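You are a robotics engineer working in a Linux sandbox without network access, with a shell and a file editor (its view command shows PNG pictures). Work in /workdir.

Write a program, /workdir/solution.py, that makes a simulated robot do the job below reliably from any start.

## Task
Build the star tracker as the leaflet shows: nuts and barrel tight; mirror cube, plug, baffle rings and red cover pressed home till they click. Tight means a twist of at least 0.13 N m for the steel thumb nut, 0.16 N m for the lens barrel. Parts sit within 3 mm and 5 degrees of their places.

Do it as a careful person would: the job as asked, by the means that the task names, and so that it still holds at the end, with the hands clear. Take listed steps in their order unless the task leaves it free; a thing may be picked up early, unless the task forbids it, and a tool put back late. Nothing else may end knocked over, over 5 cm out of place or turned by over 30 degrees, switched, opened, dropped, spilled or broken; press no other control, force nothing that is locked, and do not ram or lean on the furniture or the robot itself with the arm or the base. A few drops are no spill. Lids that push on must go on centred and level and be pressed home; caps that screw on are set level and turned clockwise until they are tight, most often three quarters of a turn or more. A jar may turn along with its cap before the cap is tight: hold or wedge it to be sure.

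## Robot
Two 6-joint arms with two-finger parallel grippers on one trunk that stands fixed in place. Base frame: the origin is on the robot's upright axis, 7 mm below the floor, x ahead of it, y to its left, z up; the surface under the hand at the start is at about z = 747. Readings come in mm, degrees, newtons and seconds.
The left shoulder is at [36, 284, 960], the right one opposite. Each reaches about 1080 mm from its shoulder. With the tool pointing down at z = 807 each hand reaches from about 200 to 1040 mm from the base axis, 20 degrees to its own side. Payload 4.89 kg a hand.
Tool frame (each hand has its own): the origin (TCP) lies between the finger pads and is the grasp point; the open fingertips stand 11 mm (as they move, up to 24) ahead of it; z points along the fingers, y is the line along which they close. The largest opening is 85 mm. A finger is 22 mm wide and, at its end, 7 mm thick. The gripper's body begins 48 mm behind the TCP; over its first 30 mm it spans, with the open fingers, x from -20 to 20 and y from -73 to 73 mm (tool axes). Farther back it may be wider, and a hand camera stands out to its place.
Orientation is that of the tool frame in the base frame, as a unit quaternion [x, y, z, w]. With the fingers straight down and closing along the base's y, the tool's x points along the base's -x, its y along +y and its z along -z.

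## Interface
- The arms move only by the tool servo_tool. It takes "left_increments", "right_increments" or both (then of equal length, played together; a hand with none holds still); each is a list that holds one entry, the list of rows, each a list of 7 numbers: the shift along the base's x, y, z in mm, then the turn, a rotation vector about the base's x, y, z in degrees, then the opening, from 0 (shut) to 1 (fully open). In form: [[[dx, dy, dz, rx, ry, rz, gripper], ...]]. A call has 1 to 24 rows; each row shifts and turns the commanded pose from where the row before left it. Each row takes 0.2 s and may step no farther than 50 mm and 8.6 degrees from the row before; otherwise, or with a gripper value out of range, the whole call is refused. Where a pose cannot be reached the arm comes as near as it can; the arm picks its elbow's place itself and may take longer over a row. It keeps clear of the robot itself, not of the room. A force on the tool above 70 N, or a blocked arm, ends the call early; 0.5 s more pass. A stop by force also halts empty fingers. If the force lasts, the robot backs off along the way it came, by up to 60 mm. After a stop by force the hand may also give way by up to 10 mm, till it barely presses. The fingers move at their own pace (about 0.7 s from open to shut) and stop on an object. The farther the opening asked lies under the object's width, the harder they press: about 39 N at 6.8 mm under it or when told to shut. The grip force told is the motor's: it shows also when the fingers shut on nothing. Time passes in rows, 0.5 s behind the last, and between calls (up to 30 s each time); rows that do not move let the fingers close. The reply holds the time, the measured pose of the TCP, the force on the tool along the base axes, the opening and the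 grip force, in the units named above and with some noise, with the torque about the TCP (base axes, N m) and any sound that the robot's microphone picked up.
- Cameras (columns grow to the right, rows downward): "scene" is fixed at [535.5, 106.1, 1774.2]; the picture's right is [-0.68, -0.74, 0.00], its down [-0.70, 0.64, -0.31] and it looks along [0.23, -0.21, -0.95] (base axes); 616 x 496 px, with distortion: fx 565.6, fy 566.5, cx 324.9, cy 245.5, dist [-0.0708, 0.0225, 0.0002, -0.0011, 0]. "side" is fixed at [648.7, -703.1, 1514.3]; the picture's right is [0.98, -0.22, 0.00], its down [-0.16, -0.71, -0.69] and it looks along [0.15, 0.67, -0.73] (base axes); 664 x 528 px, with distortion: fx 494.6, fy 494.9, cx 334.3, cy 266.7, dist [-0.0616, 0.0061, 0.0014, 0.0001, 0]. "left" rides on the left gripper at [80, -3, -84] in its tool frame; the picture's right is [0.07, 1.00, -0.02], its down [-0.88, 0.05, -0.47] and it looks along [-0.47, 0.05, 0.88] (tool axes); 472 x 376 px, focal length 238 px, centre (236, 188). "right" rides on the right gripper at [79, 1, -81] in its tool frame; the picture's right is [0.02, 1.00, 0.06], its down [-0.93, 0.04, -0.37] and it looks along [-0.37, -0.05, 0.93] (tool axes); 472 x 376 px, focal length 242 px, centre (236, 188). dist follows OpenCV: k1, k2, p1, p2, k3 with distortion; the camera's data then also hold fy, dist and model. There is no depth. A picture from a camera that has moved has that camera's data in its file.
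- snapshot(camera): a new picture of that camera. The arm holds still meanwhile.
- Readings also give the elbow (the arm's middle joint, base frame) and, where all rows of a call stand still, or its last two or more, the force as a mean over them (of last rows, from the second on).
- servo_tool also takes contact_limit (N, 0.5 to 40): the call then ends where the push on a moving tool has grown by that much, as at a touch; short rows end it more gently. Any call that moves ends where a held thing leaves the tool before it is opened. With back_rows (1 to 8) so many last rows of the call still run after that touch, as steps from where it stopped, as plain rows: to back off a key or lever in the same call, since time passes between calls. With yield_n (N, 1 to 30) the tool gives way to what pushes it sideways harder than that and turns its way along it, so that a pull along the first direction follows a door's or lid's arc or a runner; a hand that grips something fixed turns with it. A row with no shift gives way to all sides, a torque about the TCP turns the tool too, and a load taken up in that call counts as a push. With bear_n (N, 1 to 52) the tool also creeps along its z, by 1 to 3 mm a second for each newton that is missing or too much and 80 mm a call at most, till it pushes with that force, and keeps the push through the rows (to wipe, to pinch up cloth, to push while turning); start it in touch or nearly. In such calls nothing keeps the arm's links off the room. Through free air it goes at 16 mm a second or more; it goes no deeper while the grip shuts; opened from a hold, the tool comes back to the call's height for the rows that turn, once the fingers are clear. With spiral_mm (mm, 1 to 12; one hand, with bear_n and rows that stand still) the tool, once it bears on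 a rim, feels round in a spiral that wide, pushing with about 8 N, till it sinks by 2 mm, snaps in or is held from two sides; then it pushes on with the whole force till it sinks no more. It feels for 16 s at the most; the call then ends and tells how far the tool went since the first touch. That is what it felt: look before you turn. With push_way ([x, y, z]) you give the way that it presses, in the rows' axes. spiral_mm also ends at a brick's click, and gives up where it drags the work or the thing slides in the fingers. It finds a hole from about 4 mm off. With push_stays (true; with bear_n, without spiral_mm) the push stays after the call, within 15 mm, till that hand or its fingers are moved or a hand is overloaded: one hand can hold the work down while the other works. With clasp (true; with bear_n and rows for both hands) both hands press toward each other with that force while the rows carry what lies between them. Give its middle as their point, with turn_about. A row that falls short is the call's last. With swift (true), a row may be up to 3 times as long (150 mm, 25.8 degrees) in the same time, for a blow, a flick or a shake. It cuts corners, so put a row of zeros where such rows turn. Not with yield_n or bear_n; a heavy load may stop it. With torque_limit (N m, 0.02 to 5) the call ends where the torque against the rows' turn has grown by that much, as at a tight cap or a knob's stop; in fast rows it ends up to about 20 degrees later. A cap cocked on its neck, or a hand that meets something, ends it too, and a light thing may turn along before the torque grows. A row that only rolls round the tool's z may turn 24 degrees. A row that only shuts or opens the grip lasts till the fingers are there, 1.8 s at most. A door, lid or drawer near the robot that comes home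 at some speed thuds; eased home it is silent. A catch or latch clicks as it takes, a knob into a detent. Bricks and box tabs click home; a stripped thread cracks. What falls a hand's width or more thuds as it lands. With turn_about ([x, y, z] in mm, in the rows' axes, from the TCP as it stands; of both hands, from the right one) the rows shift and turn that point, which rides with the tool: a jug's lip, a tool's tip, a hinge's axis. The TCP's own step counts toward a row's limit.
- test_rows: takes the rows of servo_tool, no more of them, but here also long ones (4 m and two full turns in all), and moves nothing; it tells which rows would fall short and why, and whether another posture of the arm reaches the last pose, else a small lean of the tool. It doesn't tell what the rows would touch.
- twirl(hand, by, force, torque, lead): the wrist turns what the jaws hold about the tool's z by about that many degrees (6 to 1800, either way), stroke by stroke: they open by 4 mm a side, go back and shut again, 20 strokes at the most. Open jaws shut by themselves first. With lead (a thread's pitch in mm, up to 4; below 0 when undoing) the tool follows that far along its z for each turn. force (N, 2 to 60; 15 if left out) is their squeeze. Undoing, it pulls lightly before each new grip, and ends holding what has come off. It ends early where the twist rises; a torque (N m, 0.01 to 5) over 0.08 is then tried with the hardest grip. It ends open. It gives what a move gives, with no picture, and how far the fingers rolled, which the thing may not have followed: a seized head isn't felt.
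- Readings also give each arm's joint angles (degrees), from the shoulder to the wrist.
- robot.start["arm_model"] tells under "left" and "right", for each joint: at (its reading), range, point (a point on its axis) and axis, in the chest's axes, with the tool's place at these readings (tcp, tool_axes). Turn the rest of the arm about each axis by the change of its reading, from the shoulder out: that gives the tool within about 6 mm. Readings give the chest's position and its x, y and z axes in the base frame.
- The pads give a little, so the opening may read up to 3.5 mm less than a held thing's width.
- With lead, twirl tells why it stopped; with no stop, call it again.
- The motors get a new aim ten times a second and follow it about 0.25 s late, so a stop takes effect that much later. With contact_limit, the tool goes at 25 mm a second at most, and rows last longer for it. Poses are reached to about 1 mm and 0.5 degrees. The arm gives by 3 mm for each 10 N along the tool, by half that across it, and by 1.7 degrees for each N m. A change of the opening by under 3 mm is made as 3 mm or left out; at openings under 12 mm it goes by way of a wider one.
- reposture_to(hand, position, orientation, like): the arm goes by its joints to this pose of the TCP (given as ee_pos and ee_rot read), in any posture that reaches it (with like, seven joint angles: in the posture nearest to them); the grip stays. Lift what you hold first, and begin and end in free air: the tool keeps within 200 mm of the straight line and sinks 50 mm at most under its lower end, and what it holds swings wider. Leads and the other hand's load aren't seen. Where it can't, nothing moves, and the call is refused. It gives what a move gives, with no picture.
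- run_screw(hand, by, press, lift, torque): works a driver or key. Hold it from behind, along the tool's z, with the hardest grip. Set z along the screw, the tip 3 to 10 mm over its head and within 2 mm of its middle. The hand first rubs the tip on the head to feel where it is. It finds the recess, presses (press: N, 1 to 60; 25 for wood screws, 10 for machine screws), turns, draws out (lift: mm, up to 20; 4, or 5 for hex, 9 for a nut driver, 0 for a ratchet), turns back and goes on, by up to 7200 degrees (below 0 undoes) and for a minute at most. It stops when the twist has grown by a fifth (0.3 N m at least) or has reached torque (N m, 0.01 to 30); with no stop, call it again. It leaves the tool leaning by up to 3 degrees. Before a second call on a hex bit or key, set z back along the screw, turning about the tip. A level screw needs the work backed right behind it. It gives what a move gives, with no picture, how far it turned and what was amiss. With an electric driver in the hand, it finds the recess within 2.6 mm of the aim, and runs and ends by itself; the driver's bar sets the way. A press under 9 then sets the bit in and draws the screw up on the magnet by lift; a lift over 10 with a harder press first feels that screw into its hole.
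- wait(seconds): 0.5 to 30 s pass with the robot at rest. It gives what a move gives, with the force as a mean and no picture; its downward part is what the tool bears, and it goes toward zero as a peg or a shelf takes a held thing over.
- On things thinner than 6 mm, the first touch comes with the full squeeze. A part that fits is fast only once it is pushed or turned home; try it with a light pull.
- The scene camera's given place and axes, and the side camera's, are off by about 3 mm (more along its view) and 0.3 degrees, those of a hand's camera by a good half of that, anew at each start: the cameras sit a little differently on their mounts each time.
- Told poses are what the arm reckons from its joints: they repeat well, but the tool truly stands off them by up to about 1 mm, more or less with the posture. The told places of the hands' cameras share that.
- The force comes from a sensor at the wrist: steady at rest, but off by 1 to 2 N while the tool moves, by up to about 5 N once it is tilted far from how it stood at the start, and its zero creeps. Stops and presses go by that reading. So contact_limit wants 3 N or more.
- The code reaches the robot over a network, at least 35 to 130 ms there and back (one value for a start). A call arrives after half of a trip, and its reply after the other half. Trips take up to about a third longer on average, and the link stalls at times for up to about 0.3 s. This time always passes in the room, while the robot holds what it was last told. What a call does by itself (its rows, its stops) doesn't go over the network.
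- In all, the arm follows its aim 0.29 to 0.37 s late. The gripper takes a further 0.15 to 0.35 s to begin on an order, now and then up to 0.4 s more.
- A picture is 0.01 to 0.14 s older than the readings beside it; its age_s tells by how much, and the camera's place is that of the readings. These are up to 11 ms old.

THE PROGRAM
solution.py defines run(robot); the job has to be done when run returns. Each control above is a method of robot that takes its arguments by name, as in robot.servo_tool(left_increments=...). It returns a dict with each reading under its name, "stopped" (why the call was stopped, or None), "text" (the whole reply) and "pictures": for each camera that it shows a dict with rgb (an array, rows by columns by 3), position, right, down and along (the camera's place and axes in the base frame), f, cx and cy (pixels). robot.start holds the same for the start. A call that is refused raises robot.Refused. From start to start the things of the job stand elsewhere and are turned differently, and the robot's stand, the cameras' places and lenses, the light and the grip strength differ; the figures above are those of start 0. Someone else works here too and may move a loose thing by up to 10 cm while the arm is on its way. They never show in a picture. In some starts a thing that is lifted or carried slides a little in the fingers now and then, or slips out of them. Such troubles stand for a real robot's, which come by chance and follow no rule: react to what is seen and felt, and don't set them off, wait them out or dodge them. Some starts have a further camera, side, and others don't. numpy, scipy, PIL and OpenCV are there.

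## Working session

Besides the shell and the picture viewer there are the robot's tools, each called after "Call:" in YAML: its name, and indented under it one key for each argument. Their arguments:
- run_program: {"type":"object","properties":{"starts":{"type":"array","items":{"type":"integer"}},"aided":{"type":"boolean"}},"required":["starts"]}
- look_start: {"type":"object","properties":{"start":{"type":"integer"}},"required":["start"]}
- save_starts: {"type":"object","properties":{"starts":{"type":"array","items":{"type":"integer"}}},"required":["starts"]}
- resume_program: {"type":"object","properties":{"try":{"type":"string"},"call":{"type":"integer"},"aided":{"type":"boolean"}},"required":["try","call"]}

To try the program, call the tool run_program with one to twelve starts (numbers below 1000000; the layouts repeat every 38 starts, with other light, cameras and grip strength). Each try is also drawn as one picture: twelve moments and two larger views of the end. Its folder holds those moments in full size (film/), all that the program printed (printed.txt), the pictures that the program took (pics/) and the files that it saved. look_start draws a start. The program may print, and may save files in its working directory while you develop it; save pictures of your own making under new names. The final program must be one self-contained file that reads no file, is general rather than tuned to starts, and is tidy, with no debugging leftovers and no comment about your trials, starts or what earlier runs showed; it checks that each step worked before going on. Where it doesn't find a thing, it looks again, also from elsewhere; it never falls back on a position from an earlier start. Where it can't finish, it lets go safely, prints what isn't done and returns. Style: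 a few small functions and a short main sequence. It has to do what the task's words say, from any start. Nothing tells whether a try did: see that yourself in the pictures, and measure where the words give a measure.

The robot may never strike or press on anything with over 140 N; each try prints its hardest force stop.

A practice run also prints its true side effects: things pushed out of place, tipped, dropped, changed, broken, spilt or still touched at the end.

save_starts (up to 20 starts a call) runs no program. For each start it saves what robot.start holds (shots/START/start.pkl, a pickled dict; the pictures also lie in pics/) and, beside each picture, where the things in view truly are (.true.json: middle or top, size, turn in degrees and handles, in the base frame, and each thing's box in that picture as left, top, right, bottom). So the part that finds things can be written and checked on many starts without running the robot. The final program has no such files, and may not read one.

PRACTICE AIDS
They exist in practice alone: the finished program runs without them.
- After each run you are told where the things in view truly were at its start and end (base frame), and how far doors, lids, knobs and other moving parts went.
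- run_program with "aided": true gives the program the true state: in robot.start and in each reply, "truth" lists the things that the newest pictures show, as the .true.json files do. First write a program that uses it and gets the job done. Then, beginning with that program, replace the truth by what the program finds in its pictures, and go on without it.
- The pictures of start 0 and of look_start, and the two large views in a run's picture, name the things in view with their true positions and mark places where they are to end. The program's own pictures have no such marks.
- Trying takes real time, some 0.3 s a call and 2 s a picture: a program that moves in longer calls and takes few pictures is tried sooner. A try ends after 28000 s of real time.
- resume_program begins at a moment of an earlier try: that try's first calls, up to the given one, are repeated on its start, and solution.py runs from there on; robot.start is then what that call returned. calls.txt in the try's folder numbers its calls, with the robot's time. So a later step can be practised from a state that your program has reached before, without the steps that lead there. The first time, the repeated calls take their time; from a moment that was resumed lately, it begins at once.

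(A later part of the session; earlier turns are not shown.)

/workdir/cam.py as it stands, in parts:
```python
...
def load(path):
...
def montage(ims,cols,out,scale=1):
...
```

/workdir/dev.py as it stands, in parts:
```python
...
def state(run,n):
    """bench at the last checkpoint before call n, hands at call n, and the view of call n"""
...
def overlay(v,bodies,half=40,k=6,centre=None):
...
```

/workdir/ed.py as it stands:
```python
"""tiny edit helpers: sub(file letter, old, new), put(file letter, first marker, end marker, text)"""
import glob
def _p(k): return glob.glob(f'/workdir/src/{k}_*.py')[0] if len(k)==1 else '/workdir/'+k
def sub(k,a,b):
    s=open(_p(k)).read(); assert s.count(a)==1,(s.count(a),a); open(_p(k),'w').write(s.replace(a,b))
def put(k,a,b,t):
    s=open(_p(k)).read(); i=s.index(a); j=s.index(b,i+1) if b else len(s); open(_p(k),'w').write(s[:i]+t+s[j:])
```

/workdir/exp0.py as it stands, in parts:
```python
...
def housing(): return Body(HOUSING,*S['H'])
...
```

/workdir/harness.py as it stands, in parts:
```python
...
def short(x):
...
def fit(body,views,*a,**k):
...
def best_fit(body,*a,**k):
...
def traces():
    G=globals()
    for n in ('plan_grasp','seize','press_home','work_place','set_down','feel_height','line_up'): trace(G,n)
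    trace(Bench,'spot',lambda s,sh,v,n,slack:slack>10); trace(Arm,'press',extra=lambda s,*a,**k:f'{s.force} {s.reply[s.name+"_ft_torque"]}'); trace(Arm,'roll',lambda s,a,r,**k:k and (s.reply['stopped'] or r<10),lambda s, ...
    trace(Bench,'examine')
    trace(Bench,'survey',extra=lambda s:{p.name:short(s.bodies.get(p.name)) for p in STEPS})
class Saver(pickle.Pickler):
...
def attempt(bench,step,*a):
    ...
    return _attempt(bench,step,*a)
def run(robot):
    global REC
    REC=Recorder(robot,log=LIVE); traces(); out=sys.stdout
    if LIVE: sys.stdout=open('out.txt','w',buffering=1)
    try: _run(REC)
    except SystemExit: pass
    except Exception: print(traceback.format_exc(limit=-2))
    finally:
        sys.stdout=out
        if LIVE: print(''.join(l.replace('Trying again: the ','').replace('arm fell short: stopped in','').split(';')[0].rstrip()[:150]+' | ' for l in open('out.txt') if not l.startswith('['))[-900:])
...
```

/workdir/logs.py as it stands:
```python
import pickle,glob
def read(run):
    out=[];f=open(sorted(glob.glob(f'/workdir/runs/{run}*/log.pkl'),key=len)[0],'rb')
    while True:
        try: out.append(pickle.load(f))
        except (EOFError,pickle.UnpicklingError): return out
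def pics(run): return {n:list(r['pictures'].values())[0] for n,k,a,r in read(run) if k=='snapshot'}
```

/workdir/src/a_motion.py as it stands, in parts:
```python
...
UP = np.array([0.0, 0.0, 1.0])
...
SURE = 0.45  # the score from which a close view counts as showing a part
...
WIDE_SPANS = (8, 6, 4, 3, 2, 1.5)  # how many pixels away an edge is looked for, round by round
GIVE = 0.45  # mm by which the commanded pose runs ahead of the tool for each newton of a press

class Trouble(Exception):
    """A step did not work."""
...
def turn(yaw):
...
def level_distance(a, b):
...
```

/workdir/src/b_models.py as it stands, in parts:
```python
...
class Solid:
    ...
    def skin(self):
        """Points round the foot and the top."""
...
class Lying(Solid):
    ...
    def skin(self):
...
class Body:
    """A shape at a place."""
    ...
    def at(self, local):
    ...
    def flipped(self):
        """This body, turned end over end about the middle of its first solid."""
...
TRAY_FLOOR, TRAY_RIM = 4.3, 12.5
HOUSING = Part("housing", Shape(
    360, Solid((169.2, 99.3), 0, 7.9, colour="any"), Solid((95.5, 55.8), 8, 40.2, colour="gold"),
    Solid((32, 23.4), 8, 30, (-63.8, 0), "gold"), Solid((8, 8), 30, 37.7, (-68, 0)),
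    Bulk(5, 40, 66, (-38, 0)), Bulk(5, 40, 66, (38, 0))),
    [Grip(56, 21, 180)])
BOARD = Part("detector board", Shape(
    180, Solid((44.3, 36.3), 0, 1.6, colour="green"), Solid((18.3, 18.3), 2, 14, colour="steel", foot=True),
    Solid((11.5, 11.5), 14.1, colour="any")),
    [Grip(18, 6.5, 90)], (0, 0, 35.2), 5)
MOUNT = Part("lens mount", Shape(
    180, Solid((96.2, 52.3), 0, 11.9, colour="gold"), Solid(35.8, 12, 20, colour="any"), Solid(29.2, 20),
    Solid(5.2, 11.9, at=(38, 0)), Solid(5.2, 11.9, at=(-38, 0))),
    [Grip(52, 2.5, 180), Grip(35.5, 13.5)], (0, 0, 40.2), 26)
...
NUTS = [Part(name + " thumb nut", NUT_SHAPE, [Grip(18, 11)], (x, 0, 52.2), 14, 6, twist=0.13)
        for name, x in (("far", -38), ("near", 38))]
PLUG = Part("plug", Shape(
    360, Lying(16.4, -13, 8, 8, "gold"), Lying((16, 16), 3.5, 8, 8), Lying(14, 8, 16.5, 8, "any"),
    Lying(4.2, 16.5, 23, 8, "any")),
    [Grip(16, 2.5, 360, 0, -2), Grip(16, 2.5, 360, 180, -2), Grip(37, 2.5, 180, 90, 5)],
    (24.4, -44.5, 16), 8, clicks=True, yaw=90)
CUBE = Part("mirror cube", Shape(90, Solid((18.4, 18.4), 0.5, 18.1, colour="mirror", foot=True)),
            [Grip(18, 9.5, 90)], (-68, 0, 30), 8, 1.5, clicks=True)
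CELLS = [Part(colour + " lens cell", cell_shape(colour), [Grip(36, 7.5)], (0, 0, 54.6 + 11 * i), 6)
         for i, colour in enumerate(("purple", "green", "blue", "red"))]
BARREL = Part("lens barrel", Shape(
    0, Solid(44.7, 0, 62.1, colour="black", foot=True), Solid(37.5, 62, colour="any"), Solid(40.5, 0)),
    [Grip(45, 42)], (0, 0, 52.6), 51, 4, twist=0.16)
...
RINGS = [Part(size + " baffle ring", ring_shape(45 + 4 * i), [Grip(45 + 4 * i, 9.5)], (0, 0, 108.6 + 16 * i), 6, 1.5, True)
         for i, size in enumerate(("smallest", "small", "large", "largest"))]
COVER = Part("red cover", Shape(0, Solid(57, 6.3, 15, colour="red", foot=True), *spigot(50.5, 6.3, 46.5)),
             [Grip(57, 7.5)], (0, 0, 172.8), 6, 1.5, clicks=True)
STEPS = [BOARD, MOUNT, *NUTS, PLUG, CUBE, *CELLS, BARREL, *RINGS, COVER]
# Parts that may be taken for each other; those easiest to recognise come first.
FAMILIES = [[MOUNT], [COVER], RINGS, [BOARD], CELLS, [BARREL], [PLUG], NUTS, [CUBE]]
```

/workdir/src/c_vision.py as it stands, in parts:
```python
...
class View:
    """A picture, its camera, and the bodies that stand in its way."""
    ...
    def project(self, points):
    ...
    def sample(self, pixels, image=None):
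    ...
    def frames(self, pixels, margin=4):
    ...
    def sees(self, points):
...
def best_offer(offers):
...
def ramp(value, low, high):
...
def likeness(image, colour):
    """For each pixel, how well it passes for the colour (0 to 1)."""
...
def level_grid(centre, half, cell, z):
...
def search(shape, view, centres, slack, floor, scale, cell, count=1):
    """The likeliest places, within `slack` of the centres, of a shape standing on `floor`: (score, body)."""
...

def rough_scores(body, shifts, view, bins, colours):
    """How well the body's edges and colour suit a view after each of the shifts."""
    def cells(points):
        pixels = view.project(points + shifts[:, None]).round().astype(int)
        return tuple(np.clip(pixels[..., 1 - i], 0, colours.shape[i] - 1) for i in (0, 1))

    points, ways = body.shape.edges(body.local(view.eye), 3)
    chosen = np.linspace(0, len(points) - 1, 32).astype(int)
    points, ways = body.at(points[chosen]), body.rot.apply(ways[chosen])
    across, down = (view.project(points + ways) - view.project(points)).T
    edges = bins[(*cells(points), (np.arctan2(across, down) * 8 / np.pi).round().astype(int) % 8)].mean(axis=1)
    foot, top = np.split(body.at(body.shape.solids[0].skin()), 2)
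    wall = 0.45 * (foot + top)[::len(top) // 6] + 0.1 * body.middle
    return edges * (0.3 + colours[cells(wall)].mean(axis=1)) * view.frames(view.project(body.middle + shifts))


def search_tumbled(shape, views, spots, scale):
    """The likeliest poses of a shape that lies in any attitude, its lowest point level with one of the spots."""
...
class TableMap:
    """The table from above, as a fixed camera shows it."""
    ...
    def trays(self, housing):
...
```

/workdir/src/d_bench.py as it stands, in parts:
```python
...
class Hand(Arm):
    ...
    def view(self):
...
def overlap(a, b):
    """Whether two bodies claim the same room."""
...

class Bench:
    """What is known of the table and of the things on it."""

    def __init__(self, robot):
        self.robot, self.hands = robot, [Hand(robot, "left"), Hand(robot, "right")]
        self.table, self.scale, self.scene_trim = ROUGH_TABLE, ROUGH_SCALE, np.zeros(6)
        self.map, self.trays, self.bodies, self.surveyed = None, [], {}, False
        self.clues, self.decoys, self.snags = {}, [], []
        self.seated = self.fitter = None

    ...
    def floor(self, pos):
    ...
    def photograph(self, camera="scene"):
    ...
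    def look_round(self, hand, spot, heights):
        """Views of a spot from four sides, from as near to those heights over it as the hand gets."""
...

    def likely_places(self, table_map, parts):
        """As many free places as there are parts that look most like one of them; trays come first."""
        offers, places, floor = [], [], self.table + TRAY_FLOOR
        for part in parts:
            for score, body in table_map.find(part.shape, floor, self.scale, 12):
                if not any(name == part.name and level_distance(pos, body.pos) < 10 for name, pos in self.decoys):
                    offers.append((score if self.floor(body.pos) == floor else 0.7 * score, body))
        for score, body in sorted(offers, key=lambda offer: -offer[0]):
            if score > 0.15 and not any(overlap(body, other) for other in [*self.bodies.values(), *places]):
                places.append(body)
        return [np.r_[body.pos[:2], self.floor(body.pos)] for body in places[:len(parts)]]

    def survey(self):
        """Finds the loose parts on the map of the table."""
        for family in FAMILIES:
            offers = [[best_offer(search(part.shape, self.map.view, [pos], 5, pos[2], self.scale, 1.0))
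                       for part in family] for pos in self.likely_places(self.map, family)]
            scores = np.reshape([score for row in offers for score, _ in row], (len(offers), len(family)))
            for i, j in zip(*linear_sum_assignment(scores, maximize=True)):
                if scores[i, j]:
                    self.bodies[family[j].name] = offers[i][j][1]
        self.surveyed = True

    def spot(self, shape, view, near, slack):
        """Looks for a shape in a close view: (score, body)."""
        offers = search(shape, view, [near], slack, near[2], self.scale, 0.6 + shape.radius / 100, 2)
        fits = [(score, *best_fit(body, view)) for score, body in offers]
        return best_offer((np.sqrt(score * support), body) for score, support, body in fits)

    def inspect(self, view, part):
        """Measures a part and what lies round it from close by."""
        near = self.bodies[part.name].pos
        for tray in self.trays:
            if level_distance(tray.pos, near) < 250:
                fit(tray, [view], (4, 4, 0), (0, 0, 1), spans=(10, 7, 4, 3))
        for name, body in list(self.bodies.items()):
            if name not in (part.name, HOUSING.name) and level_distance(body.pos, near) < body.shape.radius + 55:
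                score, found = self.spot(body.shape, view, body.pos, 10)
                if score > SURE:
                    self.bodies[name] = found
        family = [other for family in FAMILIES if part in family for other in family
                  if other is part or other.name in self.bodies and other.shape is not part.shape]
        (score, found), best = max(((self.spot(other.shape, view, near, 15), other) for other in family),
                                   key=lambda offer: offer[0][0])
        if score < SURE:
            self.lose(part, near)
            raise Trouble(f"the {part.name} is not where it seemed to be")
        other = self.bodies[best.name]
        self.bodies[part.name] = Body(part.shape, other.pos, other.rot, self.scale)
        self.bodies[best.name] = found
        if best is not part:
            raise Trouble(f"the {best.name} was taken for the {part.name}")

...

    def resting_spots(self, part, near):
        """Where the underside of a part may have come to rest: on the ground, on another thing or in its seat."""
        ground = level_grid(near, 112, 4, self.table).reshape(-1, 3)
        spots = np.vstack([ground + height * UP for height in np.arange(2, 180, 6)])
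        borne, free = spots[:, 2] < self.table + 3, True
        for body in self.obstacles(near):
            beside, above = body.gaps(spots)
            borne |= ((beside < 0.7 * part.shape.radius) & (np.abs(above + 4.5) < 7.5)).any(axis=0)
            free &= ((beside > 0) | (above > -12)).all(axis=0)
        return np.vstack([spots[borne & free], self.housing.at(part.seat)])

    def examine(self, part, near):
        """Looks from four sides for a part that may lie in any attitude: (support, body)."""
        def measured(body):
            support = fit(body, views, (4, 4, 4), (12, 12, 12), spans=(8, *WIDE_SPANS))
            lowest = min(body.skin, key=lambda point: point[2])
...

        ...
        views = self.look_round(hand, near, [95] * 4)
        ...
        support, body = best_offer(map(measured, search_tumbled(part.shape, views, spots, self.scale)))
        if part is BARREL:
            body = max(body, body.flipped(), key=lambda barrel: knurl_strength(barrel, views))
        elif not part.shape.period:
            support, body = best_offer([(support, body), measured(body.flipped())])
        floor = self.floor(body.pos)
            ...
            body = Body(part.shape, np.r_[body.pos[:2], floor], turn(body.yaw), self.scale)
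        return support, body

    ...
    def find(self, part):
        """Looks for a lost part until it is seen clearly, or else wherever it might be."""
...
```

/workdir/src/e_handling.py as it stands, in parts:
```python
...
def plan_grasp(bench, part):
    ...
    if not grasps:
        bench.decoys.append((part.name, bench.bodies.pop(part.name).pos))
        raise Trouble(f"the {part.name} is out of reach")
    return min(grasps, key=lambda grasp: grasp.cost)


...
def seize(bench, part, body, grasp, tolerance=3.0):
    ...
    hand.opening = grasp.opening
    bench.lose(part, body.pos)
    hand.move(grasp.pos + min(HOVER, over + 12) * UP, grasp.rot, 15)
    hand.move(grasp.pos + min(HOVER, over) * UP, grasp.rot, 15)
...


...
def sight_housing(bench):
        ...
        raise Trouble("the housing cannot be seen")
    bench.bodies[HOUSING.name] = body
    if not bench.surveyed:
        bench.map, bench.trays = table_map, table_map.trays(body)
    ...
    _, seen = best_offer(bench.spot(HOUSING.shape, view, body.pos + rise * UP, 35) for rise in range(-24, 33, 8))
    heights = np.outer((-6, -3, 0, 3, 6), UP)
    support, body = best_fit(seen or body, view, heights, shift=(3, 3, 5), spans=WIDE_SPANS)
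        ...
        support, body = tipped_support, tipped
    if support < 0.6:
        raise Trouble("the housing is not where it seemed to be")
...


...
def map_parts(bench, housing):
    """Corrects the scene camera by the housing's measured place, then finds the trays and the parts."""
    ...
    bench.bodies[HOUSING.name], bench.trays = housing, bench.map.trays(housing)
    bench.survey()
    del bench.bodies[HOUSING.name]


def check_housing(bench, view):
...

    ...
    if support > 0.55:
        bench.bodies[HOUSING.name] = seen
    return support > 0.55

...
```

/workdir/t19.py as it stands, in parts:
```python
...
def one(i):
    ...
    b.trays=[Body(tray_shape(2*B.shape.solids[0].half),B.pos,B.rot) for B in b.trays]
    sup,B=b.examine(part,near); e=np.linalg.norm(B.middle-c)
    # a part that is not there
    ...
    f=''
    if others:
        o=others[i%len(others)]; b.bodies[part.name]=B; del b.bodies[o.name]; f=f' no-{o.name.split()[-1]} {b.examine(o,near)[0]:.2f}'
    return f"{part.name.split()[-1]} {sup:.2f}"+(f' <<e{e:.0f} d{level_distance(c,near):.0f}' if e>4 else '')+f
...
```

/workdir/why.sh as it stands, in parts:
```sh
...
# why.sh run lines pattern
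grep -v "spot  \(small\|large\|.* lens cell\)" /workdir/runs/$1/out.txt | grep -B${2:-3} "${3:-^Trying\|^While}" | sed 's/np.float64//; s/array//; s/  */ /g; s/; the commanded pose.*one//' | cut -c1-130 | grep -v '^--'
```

```bash
cd /workdir && f(){ sed 's/np.float64//; s/array//; s/  */ /g' | cut -c1-${1:-150}; }; head -36 runs/020_start42/out.txt | grep -v "spot  H" | f 330; grep -v "spot  H" runs/020_start42/out.txt | sed -n 21,40p | f; for s in 41 43 45; do echo "## $s"; awk '/DROP/{f=1} f' runs/020_start$s/out.txt | head -14 | f; done
```

```text
[0 0s] ===== set_up 12:51:17 cpu 0
[3 7s] plan_grasp housing -> left c2.2 [757.9 72.2 782.4] [ 0. 0. -24.] o12 True 
[5 18s] best sight_housing [767.3 69.8 723.4]/156.0 d [ 0.5 -0.1 -2.6] [ 0. 0. -0.2] sup 0.81
[5 18s] best sight_housing [767.4 69.7 723.6]/155.9/L1 d [ 0.1 -0.1 0.2] [-0.3 -0.4 -0.1] sup 0.86
[5 18s] plan_grasp housing -> left c0.1 [767.3 69.8 763.7] [ 0. 0. -24.] o12 True 
[10 41s] seize housing [767.3 69.8 723.4]/156.0 left c0.1 [767.3 69.8 763.7] [ 0. 0. -24.] o20 True {'tolerance': 7} -> l[767.3 70.3 763.1]w52.1 
[10 41s] best map_parts [762.1 73.1 729.5]/156.0 d [0. 0.1 0. ] [0. 0. 0.] sup 0.91
[10 41s] survey -> {'detector board': '[720.4 343. 733.8]/72.0', 'lens mount': '[817.5 374.4 733.8]/56.0', 'far thumb nut': '[649.5 262.8 733.8]/0.0', 'near thumb nut': '[653.8 201.9 733.8]/0.0', 'plug': '[669.9 387.6 733.8]/-136.0', 'mirror cube': '[816.6 234. 733.8]/0.0', 'purple lens cell': '[732. 212.8 733.8]/0.0', 'green le
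[10 41s] work_place -> [764.4 -14.4 729.5]/180.0 
Trying again: the DROP housing
[18 72s] plan_grasp housing -> left c2.2 [770. 156.5 769.6] [ 0. 0. -24.] o12 True 
[20 82s] best sight_housing [764.8 153.4 737.6]/157.6 d [0.2 0.3 0.2] [0. 0. 0.2] sup 0.46
[20 82s] best sight_housing [765.6 156.2 740.6]/157.8/L7 d [0.7 2.9 3. ] [ 6.9 1.8 -0. ] sup 0.94
[20 82s] plan_grasp housing -> left c15.8 [766.8 151.4 780.5] [ 6.9 1.8 -22.4] o12 False 
[25 105s] seize housing [765.6 156.2 740.6]/157.8/L7 left c15.8 [766.8 151.4 780.5] [ 6.9 1.8 -22.4] o22 False {'tolerance': 7} -> l[766.6 152.4 780.3]w52.1 
[25 105s] work_place -> [764.4 -14.4 729.5]/180.0 
[30 116s] set_down l[764.1 -13.3 801.3]w64.3 [764.4 -14.4 729.5] 180.00 -> 
[34 121s] feel_height l[765.7 -15. 791.7]w36.5 -> 
[45 147s] fit calibrate [763.7 -13.6 732.2]/-179.9 d [-1.4 1.1 0. ] [ 0. 0. -0.1] sup 0.93 (([-1.4, -1.3, -2.2]), (0.9303571428571429))
[56 173s] fit calibrate [763.1 -13.1 732.2]/-179.9 d [-0.6 0.5 0. ] [0. 0. 0.] sup 0.90 (([ 0.3, -1.1, -2.9]), (0.9303571428571429))
[56 173s] ===== detector board 12:55:34 cpu 57
[56 173s] plan_grasp detector board -> left c0.9 [720.4 343. 766.7] [ 0. 0. -18.] o12 True 
[58 178s] spot detector board [720.4 343. 736.5] 15 -> 0.30 [717.4 344. 736.5]/176.2 
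Trying again: the detector board is not where it seemed to be
[69 200s] examine detector board [720.4 343. 732.2] -> 0.35 [716.2 342.2 748.7]/20.5/L39 
[79 235s] examine detector board [719.4 340.4 732.2] -> 0.39 [715.1 344.2 748.2]/-2.4/L38 
[89 270s] examine detector board [674.6 316.8 732.2] -> 0.37 [715.6 342.8 746.8]/9.2/L39 
Trying again: the detector board cannot be seen
[101 304s] examine detector board [720.4 343. 732.2] -> 0.37 [720.2 341.3 748. ]/134.2/L39 
[111 339s] examine detector board [683.4 324. 732.2] -> 0.36 [716.2 342.7 747.4]/10.9/L41 
[121 373s] examine detector board [708.8 325.8 732.2] -> 0.38 [717.6 341. 749.1]/97.2/L39 
Trying again: the detector board cannot be seen
[133 407s] examine detector board [720.4 343. 732.2] -> 0.35 [717.6 343.5 744.2]/0.5/L31 
[143 442s] examine detector board [1175. 709.2 732.2] -> 0.51 [1080.9 692. 748.4]/101.1/L53 
Trying again: the detector board is out of reach
[153 470s] examine detector board [720.4 343. 732.2] -> 0.38 [717.6 346.3 748.9]/93.7/L40 
Trying again: the detector board cannot be seen
[164 508s] examine detector board [720.4 343. 732.2] -> 0.36 [717.7 346.2 749. ]/93.7/L39 
Trying again: the detector board cannot be seen
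[175 545s] examine detector board [720.4 343. 732.2] -> 0.39 [716.3 343.7 747.6]/158.6/L37 
## 41
Trying again: the DROP housing
[19 72s] plan_grasp housing -> right c2.1 [744.5 28.4 770.8] [ 0. 0. 20.] o12 True 
[22 85s] spot H [744.5 28.4 706.6] 35 -> 0.33 [780. 47.2 706.6]/-159.8 
[22 85s] spot H [744.5 28.4 714.6] 35 -> 0.35 [745.8 41.6 714.6]/-160.5 
[22 85s] spot H [744.5 28.4 722.6] 35 -> 0.44 [741.3 41. 722.6]/-159.4 
[22 85s] spot H [744.5 28.4 730.6] 35 -> 0.27 [775.3 41. 730.6]/24.1 
[22 85s] spot H [744.5 28.4 738.6] 35 -> 0.38 [744.1 29. 738.6]/-159.5 
[22 85s] spot H [744.5 28.4 746.6] 35 -> 0.37 [742.5 27. 746.6]/-159.2 
[22 85s] spot H [744.5 28.4 754.6] 35 -> 0.34 [739.5 29.3 754.6]/-160.0 
[22 85s] spot H [744.5 28.4 762.6] 35 -> 0.26 [726.5 22.4 762.6]/-158.8 
[22 85s] best sight_housing [741.4 40.9 723.4]/-159.2 d [ 0.1 -0.2 0.8] [0. 0. 0.2] sup 0.47
[22 85s] best sight_housing [741.5 41.2 722.1]/-159.7/L3 d [ 0.1 0.3 -1.3] [ 0.8 -3. -0.6] sup 0.50
Trying again: the housing is not where it seemed to be
[28 108s] plan_grasp housing -> right c2.1 [744.5 28.4 770.8] [ 0. 0. 20.] o12 True 
## 43
Trying again: the DROP housing
[19 75s] plan_grasp housing -> left c2.2 [ 772.9 -103.3 777.8] [ 0. 0. -32.] o12 True 
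[22 88s] spot H [ 772.9 -103.3 713.3] 35 -> 0.35 [780.3 -94.5 713.3]/-27.8 
[22 88s] spot H [ 772.9 -103.3 721.3] 35 -> 0.39 [ 766.6 -114.5 721.3]/-38.3 
[22 88s] spot H [ 772.9 -103.3 729.3] 35 -> 0.39 [777.1 -97.3 729.3]/-27.1 
[22 88s] spot H [ 772.9 -103.3 737.3] 35 -> 0.44 [777.8 -99.8 737.3]/-27.4 
[22 88s] spot H [ 772.9 -103.3 745.3] 35 -> 0.39 [ 768.5 -104.6 745.3]/-37.1 
[22 88s] spot H [ 772.9 -103.3 753.3] 35 -> 0.35 [ 788.9 -109.5 753.3]/-27.3 
[22 88s] spot H [ 772.9 -103.3 761.3] 35 -> 0.31 [ 775.1 -103.5 761.3]/-30.7 
[22 88s] spot H [ 772.9 -103.3 769.3] 35 -> 0.29 [ 771.6 -107.5 769.3]/-35.1 
[22 88s] best sight_housing [777.6 -99.6 736.8]/-27.5 d [-0.2 0.2 -0.5] [ 0. 0. -0.] sup 0.37
[22 88s] best sight_housing [ 780.1 -102.7 744.7]/-30.0/L12 d [ 2.6 -3.2 7.9] [ -4.9 -11.4 -2.4] sup 0.56
Trying again: the housing is not where it seemed to be
[28 112s] plan_grasp housing -> left c2.2 [ 772.9 -102.7 777.8] [ 0. 0. -32.] o12 True 
## 45
Trying again: the DROP housing
[19 74s] plan_grasp housing -> right c25.4 [708.4 -85.5 785.2] [-29.7 -12. 112. ] o6 False 
[21 85s] spot H [710.5 -90.7 718.2] 35 -> 0.36 [693.4 -61. 718.2]/-65.7 
[21 85s] spot H [710.5 -90.7 726.2] 35 -> 0.39 [694.9 -62.5 726.2]/-66.4 
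[21 85s] spot H [710.5 -90.7 734.2] 35 -> 0.38 [710.5 -53.9 734.2]/113.9 
[21 85s] spot H [710.5 -90.7 742.2] 35 -> 0.36 [706.6 -55.3 742.2]/116.4 
[21 85s] spot H [710.5 -90.7 750.2] 35 -> 0.30 [694.3 -61.5 750.2]/118.8 
[21 85s] spot H [710.5 -90.7 758.2] 35 -> 0.33 [702.1 -56.6 758.2]/118.5 
[21 85s] spot H [710.5 -90.7 766.2] 35 -> 0.32 [702.1 -56. 766.2]/120.0 
[21 85s] spot H [710.5 -90.7 774.2] 35 -> 0.30 [709.6 -81.1 774.2]/-66.5 
[21 85s] best sight_housing [694. -62.5 722.3]/-65.3 d [-0.9 0. -3.9] [0. 0. 1.1] sup 0.48
[21 85s] best sight_housing [706.7 -61.2 694.2]/-65.1/L18 d [ 12.7 1.2 -28.1] [ 0.9 -17.7 1.1] sup 0.78
Trying again: the housing is out of reach
[26 106s] plan_grasp housing -> right c28.1 [710.2 -85.5 785.2] [-29.7 -12. 112. ] o6 False 
```

```bash
cd /workdir && cat > t20.py <<'EOF'
exec(open('dev.py').read())
from logs import pics
ims=[]
for s,n,c in ((41,22,[744.5,28.4]),(43,22,[772.9,-103.3]),(45,21,[710.5,-90.7]),(42,20,[770,156.5])):
    run=f'020_start{s}'; b,h,v=state(run,n); txt=open(f'runs/{run}/out.txt').read()
    import re
    table=float(re.search(r'work_place +-> \[(.*?)\]',txt)[1].split()[2]); scale=float(re.search(r'seize.*w([\d.]+)',txt)[1])/56
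    t0=time.time(); offers=[]
    for B in search_tumbled(HOUSING.shape,[v],level_grid(c,36,4,table+2).reshape(-1,3),scale):
        offers.append((fit(B,[v],(4,4,4),(12,12,12),spans=(8,*WIDE_SPANS)),B))
    print(s,table,[round(o[0],2) for o in offers[:12]],short(best_offer(offers)),best_offer(offers)[1].middle,best_offer(offers)[1].skin[:,2].min(),time.time()-t0)
    B=best_offer(offers)[1]; ims.append(overlay(v,[B],half=180,k=1,centre=B.pos))
montage(ims,2,'v/b.png',1)
EOF
python3 t20.py; ls shots | head -50 | tr '\n' ' '; ls shots/4 shots/4/pics; cat t7.py
```

```text
41 730.6 [0.48, 0.64, 0.38, 0.24, 0.47, 0.19, 0.33, 0.33, 0.29, 0.32, 0.35, 0.36] 0.64 [743.4  33.8 745.9]/-159.1/L10 [745.2  28.9 776.1] 737.8322774990795 3.150813579559326
43 737.3 [0.43, 0.44, 0.44, 0.27, 0.33, 0.4, 0.37, 0.21, 0.28, 0.36, 0.36, 0.42] 0.44 [ 778.5 -107.7  770.2]/-33.3/L25 [ 767.1 -100.2  799.4] 735.0207084786003 3.1356637477874756
45 742.2 [0.74, 0.4, 0.25, 0.54, 0.73, 0.3, 0.41, 0.38, 0.53, 0.26, 0.34, 0.38] 0.74 [725.2 -76.2 779.9]/-64.4/L40 [706.2 -83.3 804.3] 743.9886829610834 2.9618418216705322
42 729.5 [0.94, 0.55, 0.25, 0.36, 0.5, 0.32, 0.33, 0.25, 0.43, 0.47, 0.3, 0.22] 0.94 [765.6 156.2 740.6]/157.8/L7 [766.5 152.5 771.1] 730.7271358639701 3.1059157848358154
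0 1 10 11 12 13 14 15 16 17 18 19 2 20 21 22 23 24 25 26 27 28 29 3 30 31 32 33 34 35 36 37 38 39 4 5 6 7 8 9 shots/4:
pics
start.pkl

shots/4/pics:
000_left.json
000_left.png
000_left.true.json
000_right.json
000_right.png
000_right.true.json
000_scene.json
000_scene.png
000_scene.true.json
000_side.json
000_side.png
000_side.true.json
"""offline: survey + work place + grasp plans on saved starts"""
import sys,json,glob
exec(''.join(open(f).read() for f in sorted(glob.glob('src/*.py')))+open('harness.py').read())
from cam import load,montage
ims=[]
def wp(b,H):
    try: return work_place(b)
    except Trouble as e: print(e); return H
for s in eval(sys.argv[1]):
    class Rb: start=pickle.load(open(f'shots/{s}/start.pkl','rb'))
    T=json.load(open(f'shots/{s}/pics/000_scene.true.json'))['things']; h=T[0]
    b=Bench(Rb); b.scale=h['size'][0]/170; b.table=h['foot_top_z'][0]; t0=time.time()
    v=View(load(f'shots/{s}/pics/000_scene.png'),b.scene_trim); b.map=TableMap(v,b.table+8); b.survey(b.map,[HOUSING])
    b.scene_trim[:3]+=v.told_axes@(np.r_[h['centre'][:2],b.table]-b.housing.pos); b.housing.pos[:2]=h['centre'][:2]
    b.map=TableMap(v,b.table+8); b.trays=b.map.trays(b.housing); b.survey(b.map,STEPS); t1=time.time(); out=[]
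    for p in [HOUSING]+STEPS:
        tt=[t for t in T if t['name']=={'red cover':'baffle cover'}.get(p.name,p.name) or p in NUTS and 'nut' in t['name']]
        if p.name not in b.bodies: out.append('MISSING '+p.name); continue
        e=min([np.linalg.norm(b.bodies[p.name].pos[:2]-t['centre'][:2]) for t in tt],default=0)
        if e>7: out.append(f'WRONG {p.name} {e:.0f}')
    H=b.bodies.pop('housing'); W=wp(b,H); b.bodies['housing']=H; t2=time.time()
    im=np.clip(v.sample(v.project(b.map.grid)),0,255).astype(np.uint8)
    for B in [W,*b.trays,*b.bodies.values()]:
        for q in B.at(B.shape.solids[0].plan.rim(3)[0]): cv2.circle(im,tuple(((q-b.map.grid[0,0])[1::-1]/1.8).astype(int)),1,(255,0,255),-1)
    for p in [HOUSING]+STEPS:
        if p.name not in b.bodies: continue
        try:
            g=plan_grasp(b,p)
            if g.cost>7: out.append(f'{p.name}: {g.hand.name[0]} c{g.cost:.0f} lean{np.linalg.norm(g.hand.lean_and_yaw(g.pos,g.rot)[:3]):.0f} w{g.width:.0f}')
        except Trouble as e: out.append(str(e))
        b.bodies.pop(p.name,0); b.bodies['housing']=W
    print(s,short(W),f'{t1-t0:.0f}/{t2-t1:.0f}/{time.time()-t2:.0f}s',' | '.join(out),flush=True)
    ims.append(im[::-1,::-1][100:-30,160:-100])
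montage(ims,5,'v/a.png',.4)
```

View /workdir/v/b.png

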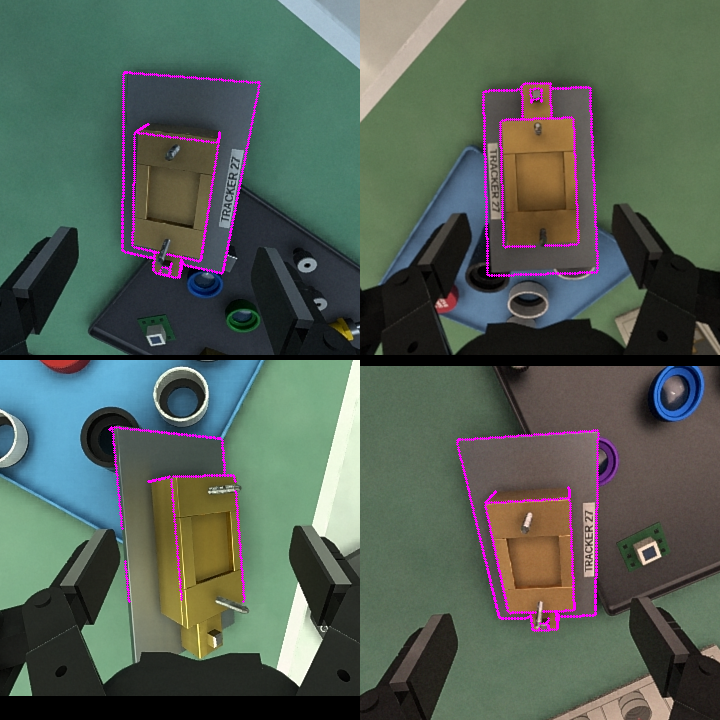

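```bash
cd /workdir && python3 - <<'EOF'
from ed import *
put('e','    heights = np.outer((-6, -3, 0, 3, 6), UP)','    if support < 0.6:','''    support, seen = best_fit(seen or body, view, np.outer((-6, -3, 0, 3, 6), UP), shift=(3, 3, 5), spans=WIDE_SPANS)
    if bench.surveyed:  # it has been carried, and may have slipped and come to lean on something
        spots = level_grid(body.pos, 36, 4, bench.table + 2).reshape(-1, 3)
        offers = [best_fit(guess, view, **ANY_ATTITUDE)
                  for guess in search_tumbled(HOUSING.shape, [view], spots, bench.scale)[:12] + [seen]]
        support, seen = best_fit(best_offer(offers)[1], view, np.outer((-6, -3, 0, 3, 6), UP), **ANY_ATTITUDE)
''')
sub('e','''    bench.bodies[HOUSING.name] = body
    return view.eye''','''    bench.bodies[HOUSING.name] = seen
    return view.eye''')
sub('a','''GIVE = 0.45''','''ANY_ATTITUDE = dict(shift=(4, 4, 4), tilt=(12, 12, 12), spans=(8, *WIDE_SPANS))
GIVE = 0.45''')
sub('d','''fit(body, views, (4, 4, 4), (12, 12, 12), spans=(8, *WIDE_SPANS))''','''fit(body, views, **ANY_ATTITUDE)''')
sub('t20.py','''        offers.append((fit(B,[v],(4,4,4),(12,12,12),spans=(8,*WIDE_SPANS)),B))
''','''        if len(offers)<12: offers.append(best_fit(B,v,**ANY_ATTITUDE))
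    offers.append(best_fit(best_offer(offers)[1],v,np.outer((-6, -3, 0, 3, 6), UP),**ANY_ATTITUDE))
''')
EOF
python3 t20.py
cat > t21.py <<'EOF'
"""score matrix of every part's template at every true place, in the parked scene pictures"""
exec(open('dev.py').read())
import re
from multiprocessing import Pool
cv2.setNumThreads(1)
def setup(d):
    run=d.split('/')[1]; s=int(run.split('start')[1])%38
    f=open(d+'/log.pkl','rb'); L=[pickle.load(f) for _ in range(6)]
    class R: start=L[0][3]
    b=Bench(R); pic=next(r['pictures']['scene'] for n,k,a,r in L if k=='snapshot')
    txt=open(d+'/out.txt').read()
    b.table=float(re.search(r'work_place +-> \[(.*?)\]',txt)[1].split()[2]); b.scale=float(re.search(r'seize.*w([\d.]+)',txt)[1])/56
    T=json.load(open(f'shots/{s}/pics/000_scene.true.json'))['things']; h=T[0]
    b.map=TableMap(View(pic,b.scene_trim),b.table+8)
    return run,b,T,Body(HOUSING.shape,np.r_[h['centre'][:2],b.table],turn(h['yaw']),b.scale)
def one(d):
    try: run,b,T,H=setup(d)
    except Exception as e: return ''
    try: map_parts(b,H)
    except Trouble: map_parts(b,H)
    out=[]
    for p in STEPS:
        tt=[t for t in T if t['name']=={'red cover':'baffle cover'}.get(p.name,p.name) or p in NUTS and 'nut' in t['name']]
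        if p.name not in b.bodies: out.append('MISSING '+p.name); continue
        e=min([level_distance(b.bodies[p.name].pos,np.array(t['centre'])) for t in tt],default=0)
        if e>7:
            o=min(T,key=lambda t:level_distance(b.bodies[p.name].pos,np.array(t['centre'])))
            sc=lambda c:best_offer(search(p.shape,b.map.view,[np.array(c)],6,b.table+TRAY_FLOOR,b.scale,1.0))[0]
            out.append(f'{p.name} ({sc(tt[0]["centre"]):.2f}) at {o["name"]} d{level_distance(b.bodies[p.name].pos,np.array(o["centre"])):.0f} ({sc(b.bodies[p.name].pos):.2f})')
    return run+': '+' | '.join(out) if out else '.'
if __name__=='__main__':
    ds={d.split('start')[1]:d for d in sorted(glob.glob('runs/0[12]*')) if os.path.exists(d+'/state0.pkl')}
    print(' '.join(r if r in '.' else '\n'+r+'\n' for r in Pool(2).map(one,list(ds.values()))))
EOF
python3 t21.py
```

```text
41 730.6 [0.55, 0.85, 0.4, 0.24, 0.51, 0.21, 0.33, 0.5, 0.34, 0.43, 0.62, 0.36] 0.87 [743.1  34.6 743. ]/-159.7/L11 [743.8  29.  773.2] 731.6236843024856 3.787240743637085
43 737.3 [0.94, 0.8, 0.92, 0.91, 0.67, 0.44, 0.43, 0.21, 0.3, 0.67, 0.4, 0.45] 0.94 [ 778.6 -107.3  766.7]/-32.7/L23 [ 768.2 -100.1  796.3] 733.5101837500766 3.7123420238494873
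45 742.2 [0.75, 0.5, 0.33, 0.59, 0.95, 0.4, 0.41, 0.39, 0.63, 0.44, 0.45, 0.52] 0.96 [725.3 -76.2 780.2]/-65.2/L42 [705.2 -83.6 803.7] 742.8236517831735 3.453935384750366
42 729.5 [0.94, 0.58, 0.39, 0.39, 0.5, 0.54, 0.33, 0.26, 0.56, 0.52, 0.3, 0.25] 0.94 [765.6 156.2 740.6]/157.8/L7 [766.5 152.5 771.1] 730.7072508302502 4.0367937088012695
. . . . . . . . . . . . . . . . . . . . . . . . . . . . . . . . . . . . . . 
020_start42: detector board (0.31) at green lens cell d2 (0.35) | mirror cube (0.95) at detector board d1 (0.94) | green lens cell (0.74) at red lens cell d1 (0.14) | red lens cell (0.74) at largest baffle ring d159 (0.74)
 . . . . .
```

```bash
cd /workdir && python3 - <<'EOF'
from ed import *
put('d','    def likely_places','    def spot(','''    def sightings(self, table_map, part):
        """What looks like a part on a map, a tray being the likelier place: (score, body)."""
        offers = table_map.find(part.shape, self.table + TRAY_FLOOR, self.scale, 12)
        for _, body in offers:
            body.pos[2] = self.floor(body.pos)
        return [(score * (1 if body.pos[2] > self.table else 0.6), body) for score, body in offers
                if any(level_distance(body.pos, hand.shoulder) < 1150 for hand in self.hands)]

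    def is_free(self, body):
        return not any(overlap(body, other) for other in self.bodies.values())

    def survey(self, table_map):
        """Shares out the free sightings on a map among the loose parts whose place is not known."""
        for group in BY_SIZE:
            parts = [part for part in group if part in self.to_do and part.name not in self.bodies]
            offers = [[offer for offer in self.sightings(table_map, part) if self.is_free(offer[1])] for part in parts]
            places = spread_out(sum(offers, []), 15)
            table = [[best_offer(offer for offer in row if level_distance(offer[1].pos, place) < 7.5)
                      for place in places] for row in offers]
            scores = np.reshape([score for row in table for score, _ in row], (len(parts), len(places)))
            for i, j in zip(*linear_sum_assignment(np.log(scores + 0.1), maximize=True)):
                if scores[i, j]:
                    self.bodies[parts[i].name] = table[i][j][1]
        self.surveyed = True

''')
sub('d','''class Bench:''','''def spread_out(offers, apart):
    """The places of the offers, best first, but for those too near to a better one."""
    places = []
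    for _, body in sorted(offers, key=lambda offer: -offer[0]):
        if all(level_distance(body.pos, place) > apart for place in places):
            places.append(body.pos)
    return places


class Bench:''')
sub('d','''        self.clues, self.decoys, self.snags = {}, [], []''','''        self.to_do, self.clues, self.snags = list(STEPS), {}, []''')
sub('e','bench.survey()','bench.survey(bench.map)')
put('b','# Parts that may be taken',None,'''BY_SIZE = [[MOUNT], [COVER, *RINGS, BOARD, *CELLS, BARREL], [PLUG, *NUTS, CUBE]]
LOOKALIKES = [RINGS, CELLS]
''')
sub('t21.py',"""    return run+': '+' | '.join(out) if out else '.'""","""    return run+': '+' | '.join(out+M) if out+M else '.'""")
sub('t21.py',"""def one(d):
""","""_lsa=linear_sum_assignment; M=[]
def linear_sum_assignment(S,maximize):
    I,J=_lsa(S,maximize=True); parts=sys._getframe(1).f_locals['parts']
    for i,j in zip(I,J):
        Q=S.copy(); Q[[k for k,p in enumerate(parts) if p.shape is parts[i].shape],j]=-99; m=S[I,J].sum()-Q[_lsa(Q,maximize=True)].sum()
        if m<0.2: M.append(f'{parts[i].name} {np.exp(S[i,j])-.1:.2f} m{m:.2f}')
    return I,J
def one(d):
    M.clear()
""")
EOF
python3 t21.py
```

```text
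012_start0: lens barrel (0.70) at largest baffle ring d23 (0.71) | lens barrel 0.75 m0.00
 
016_start18: lens barrel (0.65) at large baffle ring d22 (0.72) | large baffle ring 0.77 m0.19 | largest baffle ring 0.77 m0.19 | lens barrel 0.74 m0.01
 
012_start5: lens barrel (0.75) at largest baffle ring d19 (0.77) | lens barrel 0.82 m0.02
 
014_start14: lens barrel 0.73 m0.03
 
014_start2: lens barrel (0.71) at large baffle ring d11 (0.78) | lens barrel 0.80 m0.01
 
014_start24: lens barrel (0.66) at largest baffle ring d19 (0.69) | lens barrel 0.72 m0.02
 
016_start31: lens barrel (0.55) at large baffle ring d18 (0.65) | lens barrel 0.67 m0.04
 
014_start8: lens barrel (0.61) at largest baffle ring d27 (0.69) | smallest baffle ring 0.75 m0.17 | small baffle ring 0.84 m0.17 | large baffle ring 0.79 m0.11 | largest baffle ring 0.72 m0.11 | lens barrel 0.73 m0.04
 
016_start10: lens barrel (0.60) at large baffle ring d25 (0.65) | lens barrel 0.67 m0.02
 
016_start11: lens barrel (0.74) at largest baffle ring d14 (0.78) | lens barrel 0.80 m0.03
 
016_start12: lens barrel 0.79 m0.05
 
016_start13: lens barrel (0.68) at largest baffle ring d12 (0.88) | lens barrel 0.89 m0.17
 
016_start15: lens barrel (0.67) at largest baffle ring d19 (0.77) | lens barrel 0.79 m0.05
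 
016_start3: lens barrel (0.66) at largest baffle ring d20 (0.72) | lens barrel 0.75 m0.03
 
016_start4: lens barrel (0.66) at largest baffle ring d22 (0.70) | large baffle ring 0.80 m0.19 | largest baffle ring 0.82 m0.19 | lens barrel 0.72 m0.01
 
016_start6: lens barrel (0.68) at largest baffle ring d11 (0.83) | lens barrel 0.85 m0.14
 
016_start7: lens barrel 0.72 m0.01
 
016_start9: lens barrel 0.78 m0.00
 
017_start39: lens barrel (0.75) at largest baffle ring d18 (0.79) | lens barrel 0.80 m0.03
 
017_start54: lens barrel (0.71) at large baffle ring d17 (0.76) | lens barrel 0.77 m0.01
 
017_start55: lens barrel 0.80 m0.03
 
017_start57: lens barrel (0.68) at large baffle ring d14 (0.75) | lens barrel 0.78 m0.02
 
017_start58: lens barrel (0.63) at largest baffle ring d25 (0.65) | lens barrel 0.69 m0.03
 
017_start59: lens barrel (0.74) at largest baffle ring d18 (0.74) | lens barrel 0.78 m0.00
 
017_start60: lens barrel 0.73 m0.03
 
017_start61: lens barrel 0.74 m0.00
 
017_start63: lens barrel (0.63) at largest baffle ring d13 (0.80) | smallest baffle ring (0.81) at large baffle ring d6 (0.41) | small baffle ring (0.80) at smallest baffle ring d2 (0.75) | large baffle ring (0.78) at small baffle ring d2 (0.73) | smallest baffle ring 0.43 m0.02 | small baffle ring 0.76 m0.18 | large baffle ring 0.76 m0.18 | lens barrel 0.81 m0.02
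 
017_start64: lens barrel 0.75 m0.02
 
017_start65: lens barrel 0.82 m0.20
 
017_start66: lens barrel 0.78 m0.05
 
019_start29: lens barrel 0.79 m0.13
 
019_start30: lens barrel (0.66) at largest baffle ring d18 (0.72) | lens barrel 0.75 m0.02
 
019_start32: lens barrel (0.66) at large baffle ring d12 (0.72) | lens barrel 0.77 m0.05
 
019_start33: lens barrel (0.69) at large baffle ring d16 (0.75) | lens barrel 0.78 m0.02
 
019_start35: lens barrel (0.64) at largest baffle ring d19 (0.73) | lens barrel 0.75 m0.02
 
019_start36: lens barrel 0.77 m0.01
 
020_start40: lens barrel 0.75 m0.16
 
020_start41: lens barrel (0.56) at large baffle ring d25 (0.66) | small baffle ring 0.82 m0.17 | large baffle ring 0.81 m0.17 | lens barrel 0.68 m0.02
 
020_start42: lens barrel (0.77) at largest baffle ring d17 (0.79) | detector board 0.32 m0.16 | lens barrel 0.83 m0.00
 
020_start43: lens barrel 0.78 m0.02
 
020_start44: lens barrel 0.76 m0.01
 
020_start45: lens barrel (0.64) at largest baffle ring d28 (0.70) | lens barrel 0.72 m0.08
 
020_start46: lens barrel 0.73 m0.01
 
020_start47: lens barrel 0.78 m0.10
```

```bash
cd /workdir && python3 - <<'EOF'
from ed import *
sub('b','BY_SIZE = [[MOUNT], [COVER, *RINGS, BOARD, *CELLS, BARREL], [PLUG, *NUTS, CUBE]]','''# Parts that may be taken for each other from afar; those easiest to recognise come first.
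FAMILIES = [[MOUNT], [COVER], RINGS, [BOARD, *CELLS], [BARREL], [PLUG, *NUTS, CUBE]]''')
sub('d','''        for group in BY_SIZE:
            parts = [part for part in group if''','''        for family in FAMILIES:
            parts = [part for part in family if''')
EOF
sed -i 's/if m<0.2:/if m<0.15:/' t21.py; python3 t21.py | grep -v '^ *$'
```

```text
. . . . . . . 
014_start8: large baffle ring 0.79 m0.11 | largest baffle ring 0.72 m0.11
 . . . . . . . . . . . . . . . . . . . . . . . . . . . . . . . . . . . .
```

```bash
cd /workdir && python3 - <<'EOF'
from ed import *
sub('b','LOOKALIKES = [RINGS, CELLS]\n','')
put('d','        family = [other for family in FAMILIES','    def resting_spots','''        score, found, best = best_offer((*self.spot(other.shape, view, near, 15), other)
                                        for other in lookalikes(part) if other in self.to_do)
        if score < SURE:
            self.lose(part, near)
            raise Trouble(f"the {part.name} is not where it seemed to be")
        if best.shape is not part.shape:
            self.lose(part, self.bodies.get(best.name, found).pos)
            self.bodies[best.name] = found
            raise Trouble(f"the {best.name} was taken for the {part.name}")
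        self.bodies[part.name] = found

    def lose(self, part, near):
        """Forgets where a part lies, but for a place to look for it."""
        self.bodies.pop(part.name, None)
        self.clues[part.shape] = near

''')
sub('d','''class Bench:''','''def lookalikes(part):
    return next((parts for parts in (NUTS, CELLS, RINGS) if part in parts), [part])


class Bench:''')
put('d','    def examine','        if part is BARREL:','''    def credit(self, part, body, views):
        """Fits a guess at a part's pose to the views; gives how far it can be believed: (score, body)."""
        score = fit(body, views, **ANY_ATTITUDE)
        lowest = min(body.skin, key=lambda point: point[2])
        score -= 0.04 * max(0, self.floor(lowest) - lowest[2] - 1.5)
        score -= 0.2 * any(np.linalg.norm(body.middle - other.middle) < 7 for other in self.bodies.values())
        if part in CELLS:
            score *= ramp(colour_match(body, views), 0.05, 0.3)
        built = [self.housing.at(other.seat) for other in lookalikes(part) if other not in self.to_do]
        return score * all(np.linalg.norm(body.pos - seat) > 5 for seat in built), body

    def examine(self, part, near):
        """Looks from four sides for a part that may lie in any attitude: (score, body)."""
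        near = np.r_[near[:2], self.table]
        hand = min(self.hands, key=lambda hand: level_distance(hand.shoulder, near) + 80 * hand.resting)
        views = self.look_round(hand, near, [95] * 4)
        guesses = search_tumbled(part.shape, views, self.resting_spots(part, near), self.scale)
        score, body = best_offer(self.credit(part, guess, views) for guess in guesses)
''')
sub('d','''support, body = best_offer([(support, body), measured(body.flipped())])''','''score, body = best_offer([(score, body), self.credit(part, body.flipped(), views)])''')
put('d','        return support, body',None,'''        return score, body

    def places_to_look(self, part):
        """Where a part was last, where the fixed cameras see something like it, and the trays."""
        if part.shape in self.clues:
            yield self.clues[part.shape]
        for camera in ("scene", "side"):
            if camera in self.robot.start["pictures"]:
                offers = self.sightings(self.photograph(camera), part)
                yield from spread_out([(score * (1 + self.is_free(body)), body) for score, body in offers], 80)[:2]
        yield from (tray.pos for tray in self.trays)

    def find(self, part):
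        """Looks for a lost part until it is seen clearly, or else wherever it might be."""
        score, body = 0.0, None
        for near in self.places_to_look(part):
            score, body = best_offer([(score, body), self.examine(part, near)])
            if score > 0.6:
                break
        if score < 0.52:
            raise Trouble(f"the {part.name} cannot be seen")
        self.bodies = {name: other for name, other in self.bodies.items()
                       if name == HOUSING.name or np.linalg.norm(other.middle - body.middle) > 7}
        self.bodies[part.name] = body
        if any(other.name not in self.bodies for other in self.to_do):
            self.survey(self.photograph())
''')
sub('c','''    foot, top = np.split(body.at(body.shape.solids[0].skin()), 2)
    wall = 0.45 * (foot + top)[::len(top) // 6] + 0.1 * body.middle
    return edges * (0.3 + colours[cells(wall)].mean(axis=1)) * view.frames(view.project(body.middle + shifts))
''','''    colour = colours[cells(wall_points(body))].mean(axis=1)
    return edges * (0.3 + colour) * view.frames(view.project(body.middle + shifts))
''')
sub('c','''def rough_scores(''','''def wall_points(body):
    """A few points inside the wall of a body's first solid, which show its colour from any side."""
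    foot, top = np.split(body.at(body.shape.solids[0].skin()), 2)
    return 0.45 * (foot + top)[::len(top) // 6] + 0.1 * body.middle


def colour_match(body, views):
    wall = wall_points(body)
    colours = np.hstack([view.sample(view.project(wall)[None])[:, view.sees(wall)] for view in views])
    return likeness(colours, body.shape.solids[0].colour).mean() if colours.size else 0.0


def rough_scores(''')
sub('e','''        bench.decoys.append((part.name, bench.bodies.pop(part.name).pos))
''','''        bench.lose(part, body.pos)
''')
put('f','def run(robot):',None,'''def run(robot):
    bench = Bench(robot)
    if attempt(bench, set_up):
        while bench.to_do and attempt(bench, build_in, bench.to_do[0]):
            bench.to_do.pop(0)
    attempt(bench, Bench.park)
    missing = ", ".join(part.name for part in bench.to_do)
    print(f"Not done: {missing}" if missing else "The star tracker is built.")
''')
sub('t19.py',"""    sup,B=b.examine(part,near);""","""    b.to_do=list(STEPS); sup,B=b.examine(part,near);""")
sub('t19.py',"""    if others:
""","""    if part in CELLS: f=' col '+' '.join(f'{colour_match(Body(p.shape,B.pos,B.rot,B.scale),views):.2f}' for p in CELLS)
    if 0:
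""")
sub('harness.py',"""extra=lambda s:{p.name""","""extra=lambda s,m:{p.name""")
EOF
python3 t19.py; grep -n "decoys\|likely_places" src/*.py
```

```text
mount 0.86 | nut 0.79 | ring 0.71 | cell 0.80 col 0.00 1.00 0.00 0.00 | cover 0.79 | barrel 0.79 | cell 0.89 col 0.00 0.00 1.00 0.00 | cube 0.84 | mount 0.82 | nut 0.86 | ring 0.68 | cell 0.81 col 0.00 1.00 0.00 0.00 | cover 0.84 | barrel 0.89 | cell 0.82 col 0.00 0.00 0.00 1.00 | cube 0.73 | mount 0.81 | ring 0.92 | cell 0.86 col 0.00 0.93 0.00 0.00 | cover 0.77 | board 0.92 | barrel 0.82 | mount 0.85 | nut 0.70 | ring 0.82 | cell 0.80 col 0.00 1.00 0.00 0.00 | cover 0.73 | board 0.94 | barrel 0.79 | cube 0.61 | nut 0.68 | mount 0.88 | nut 0.83 | ring 0.93 | cover 0.86 | board 0.90 | barrel 0.85 | cell 0.91 col 0.00 0.00 0.00 1.00 | cube 0.87
```

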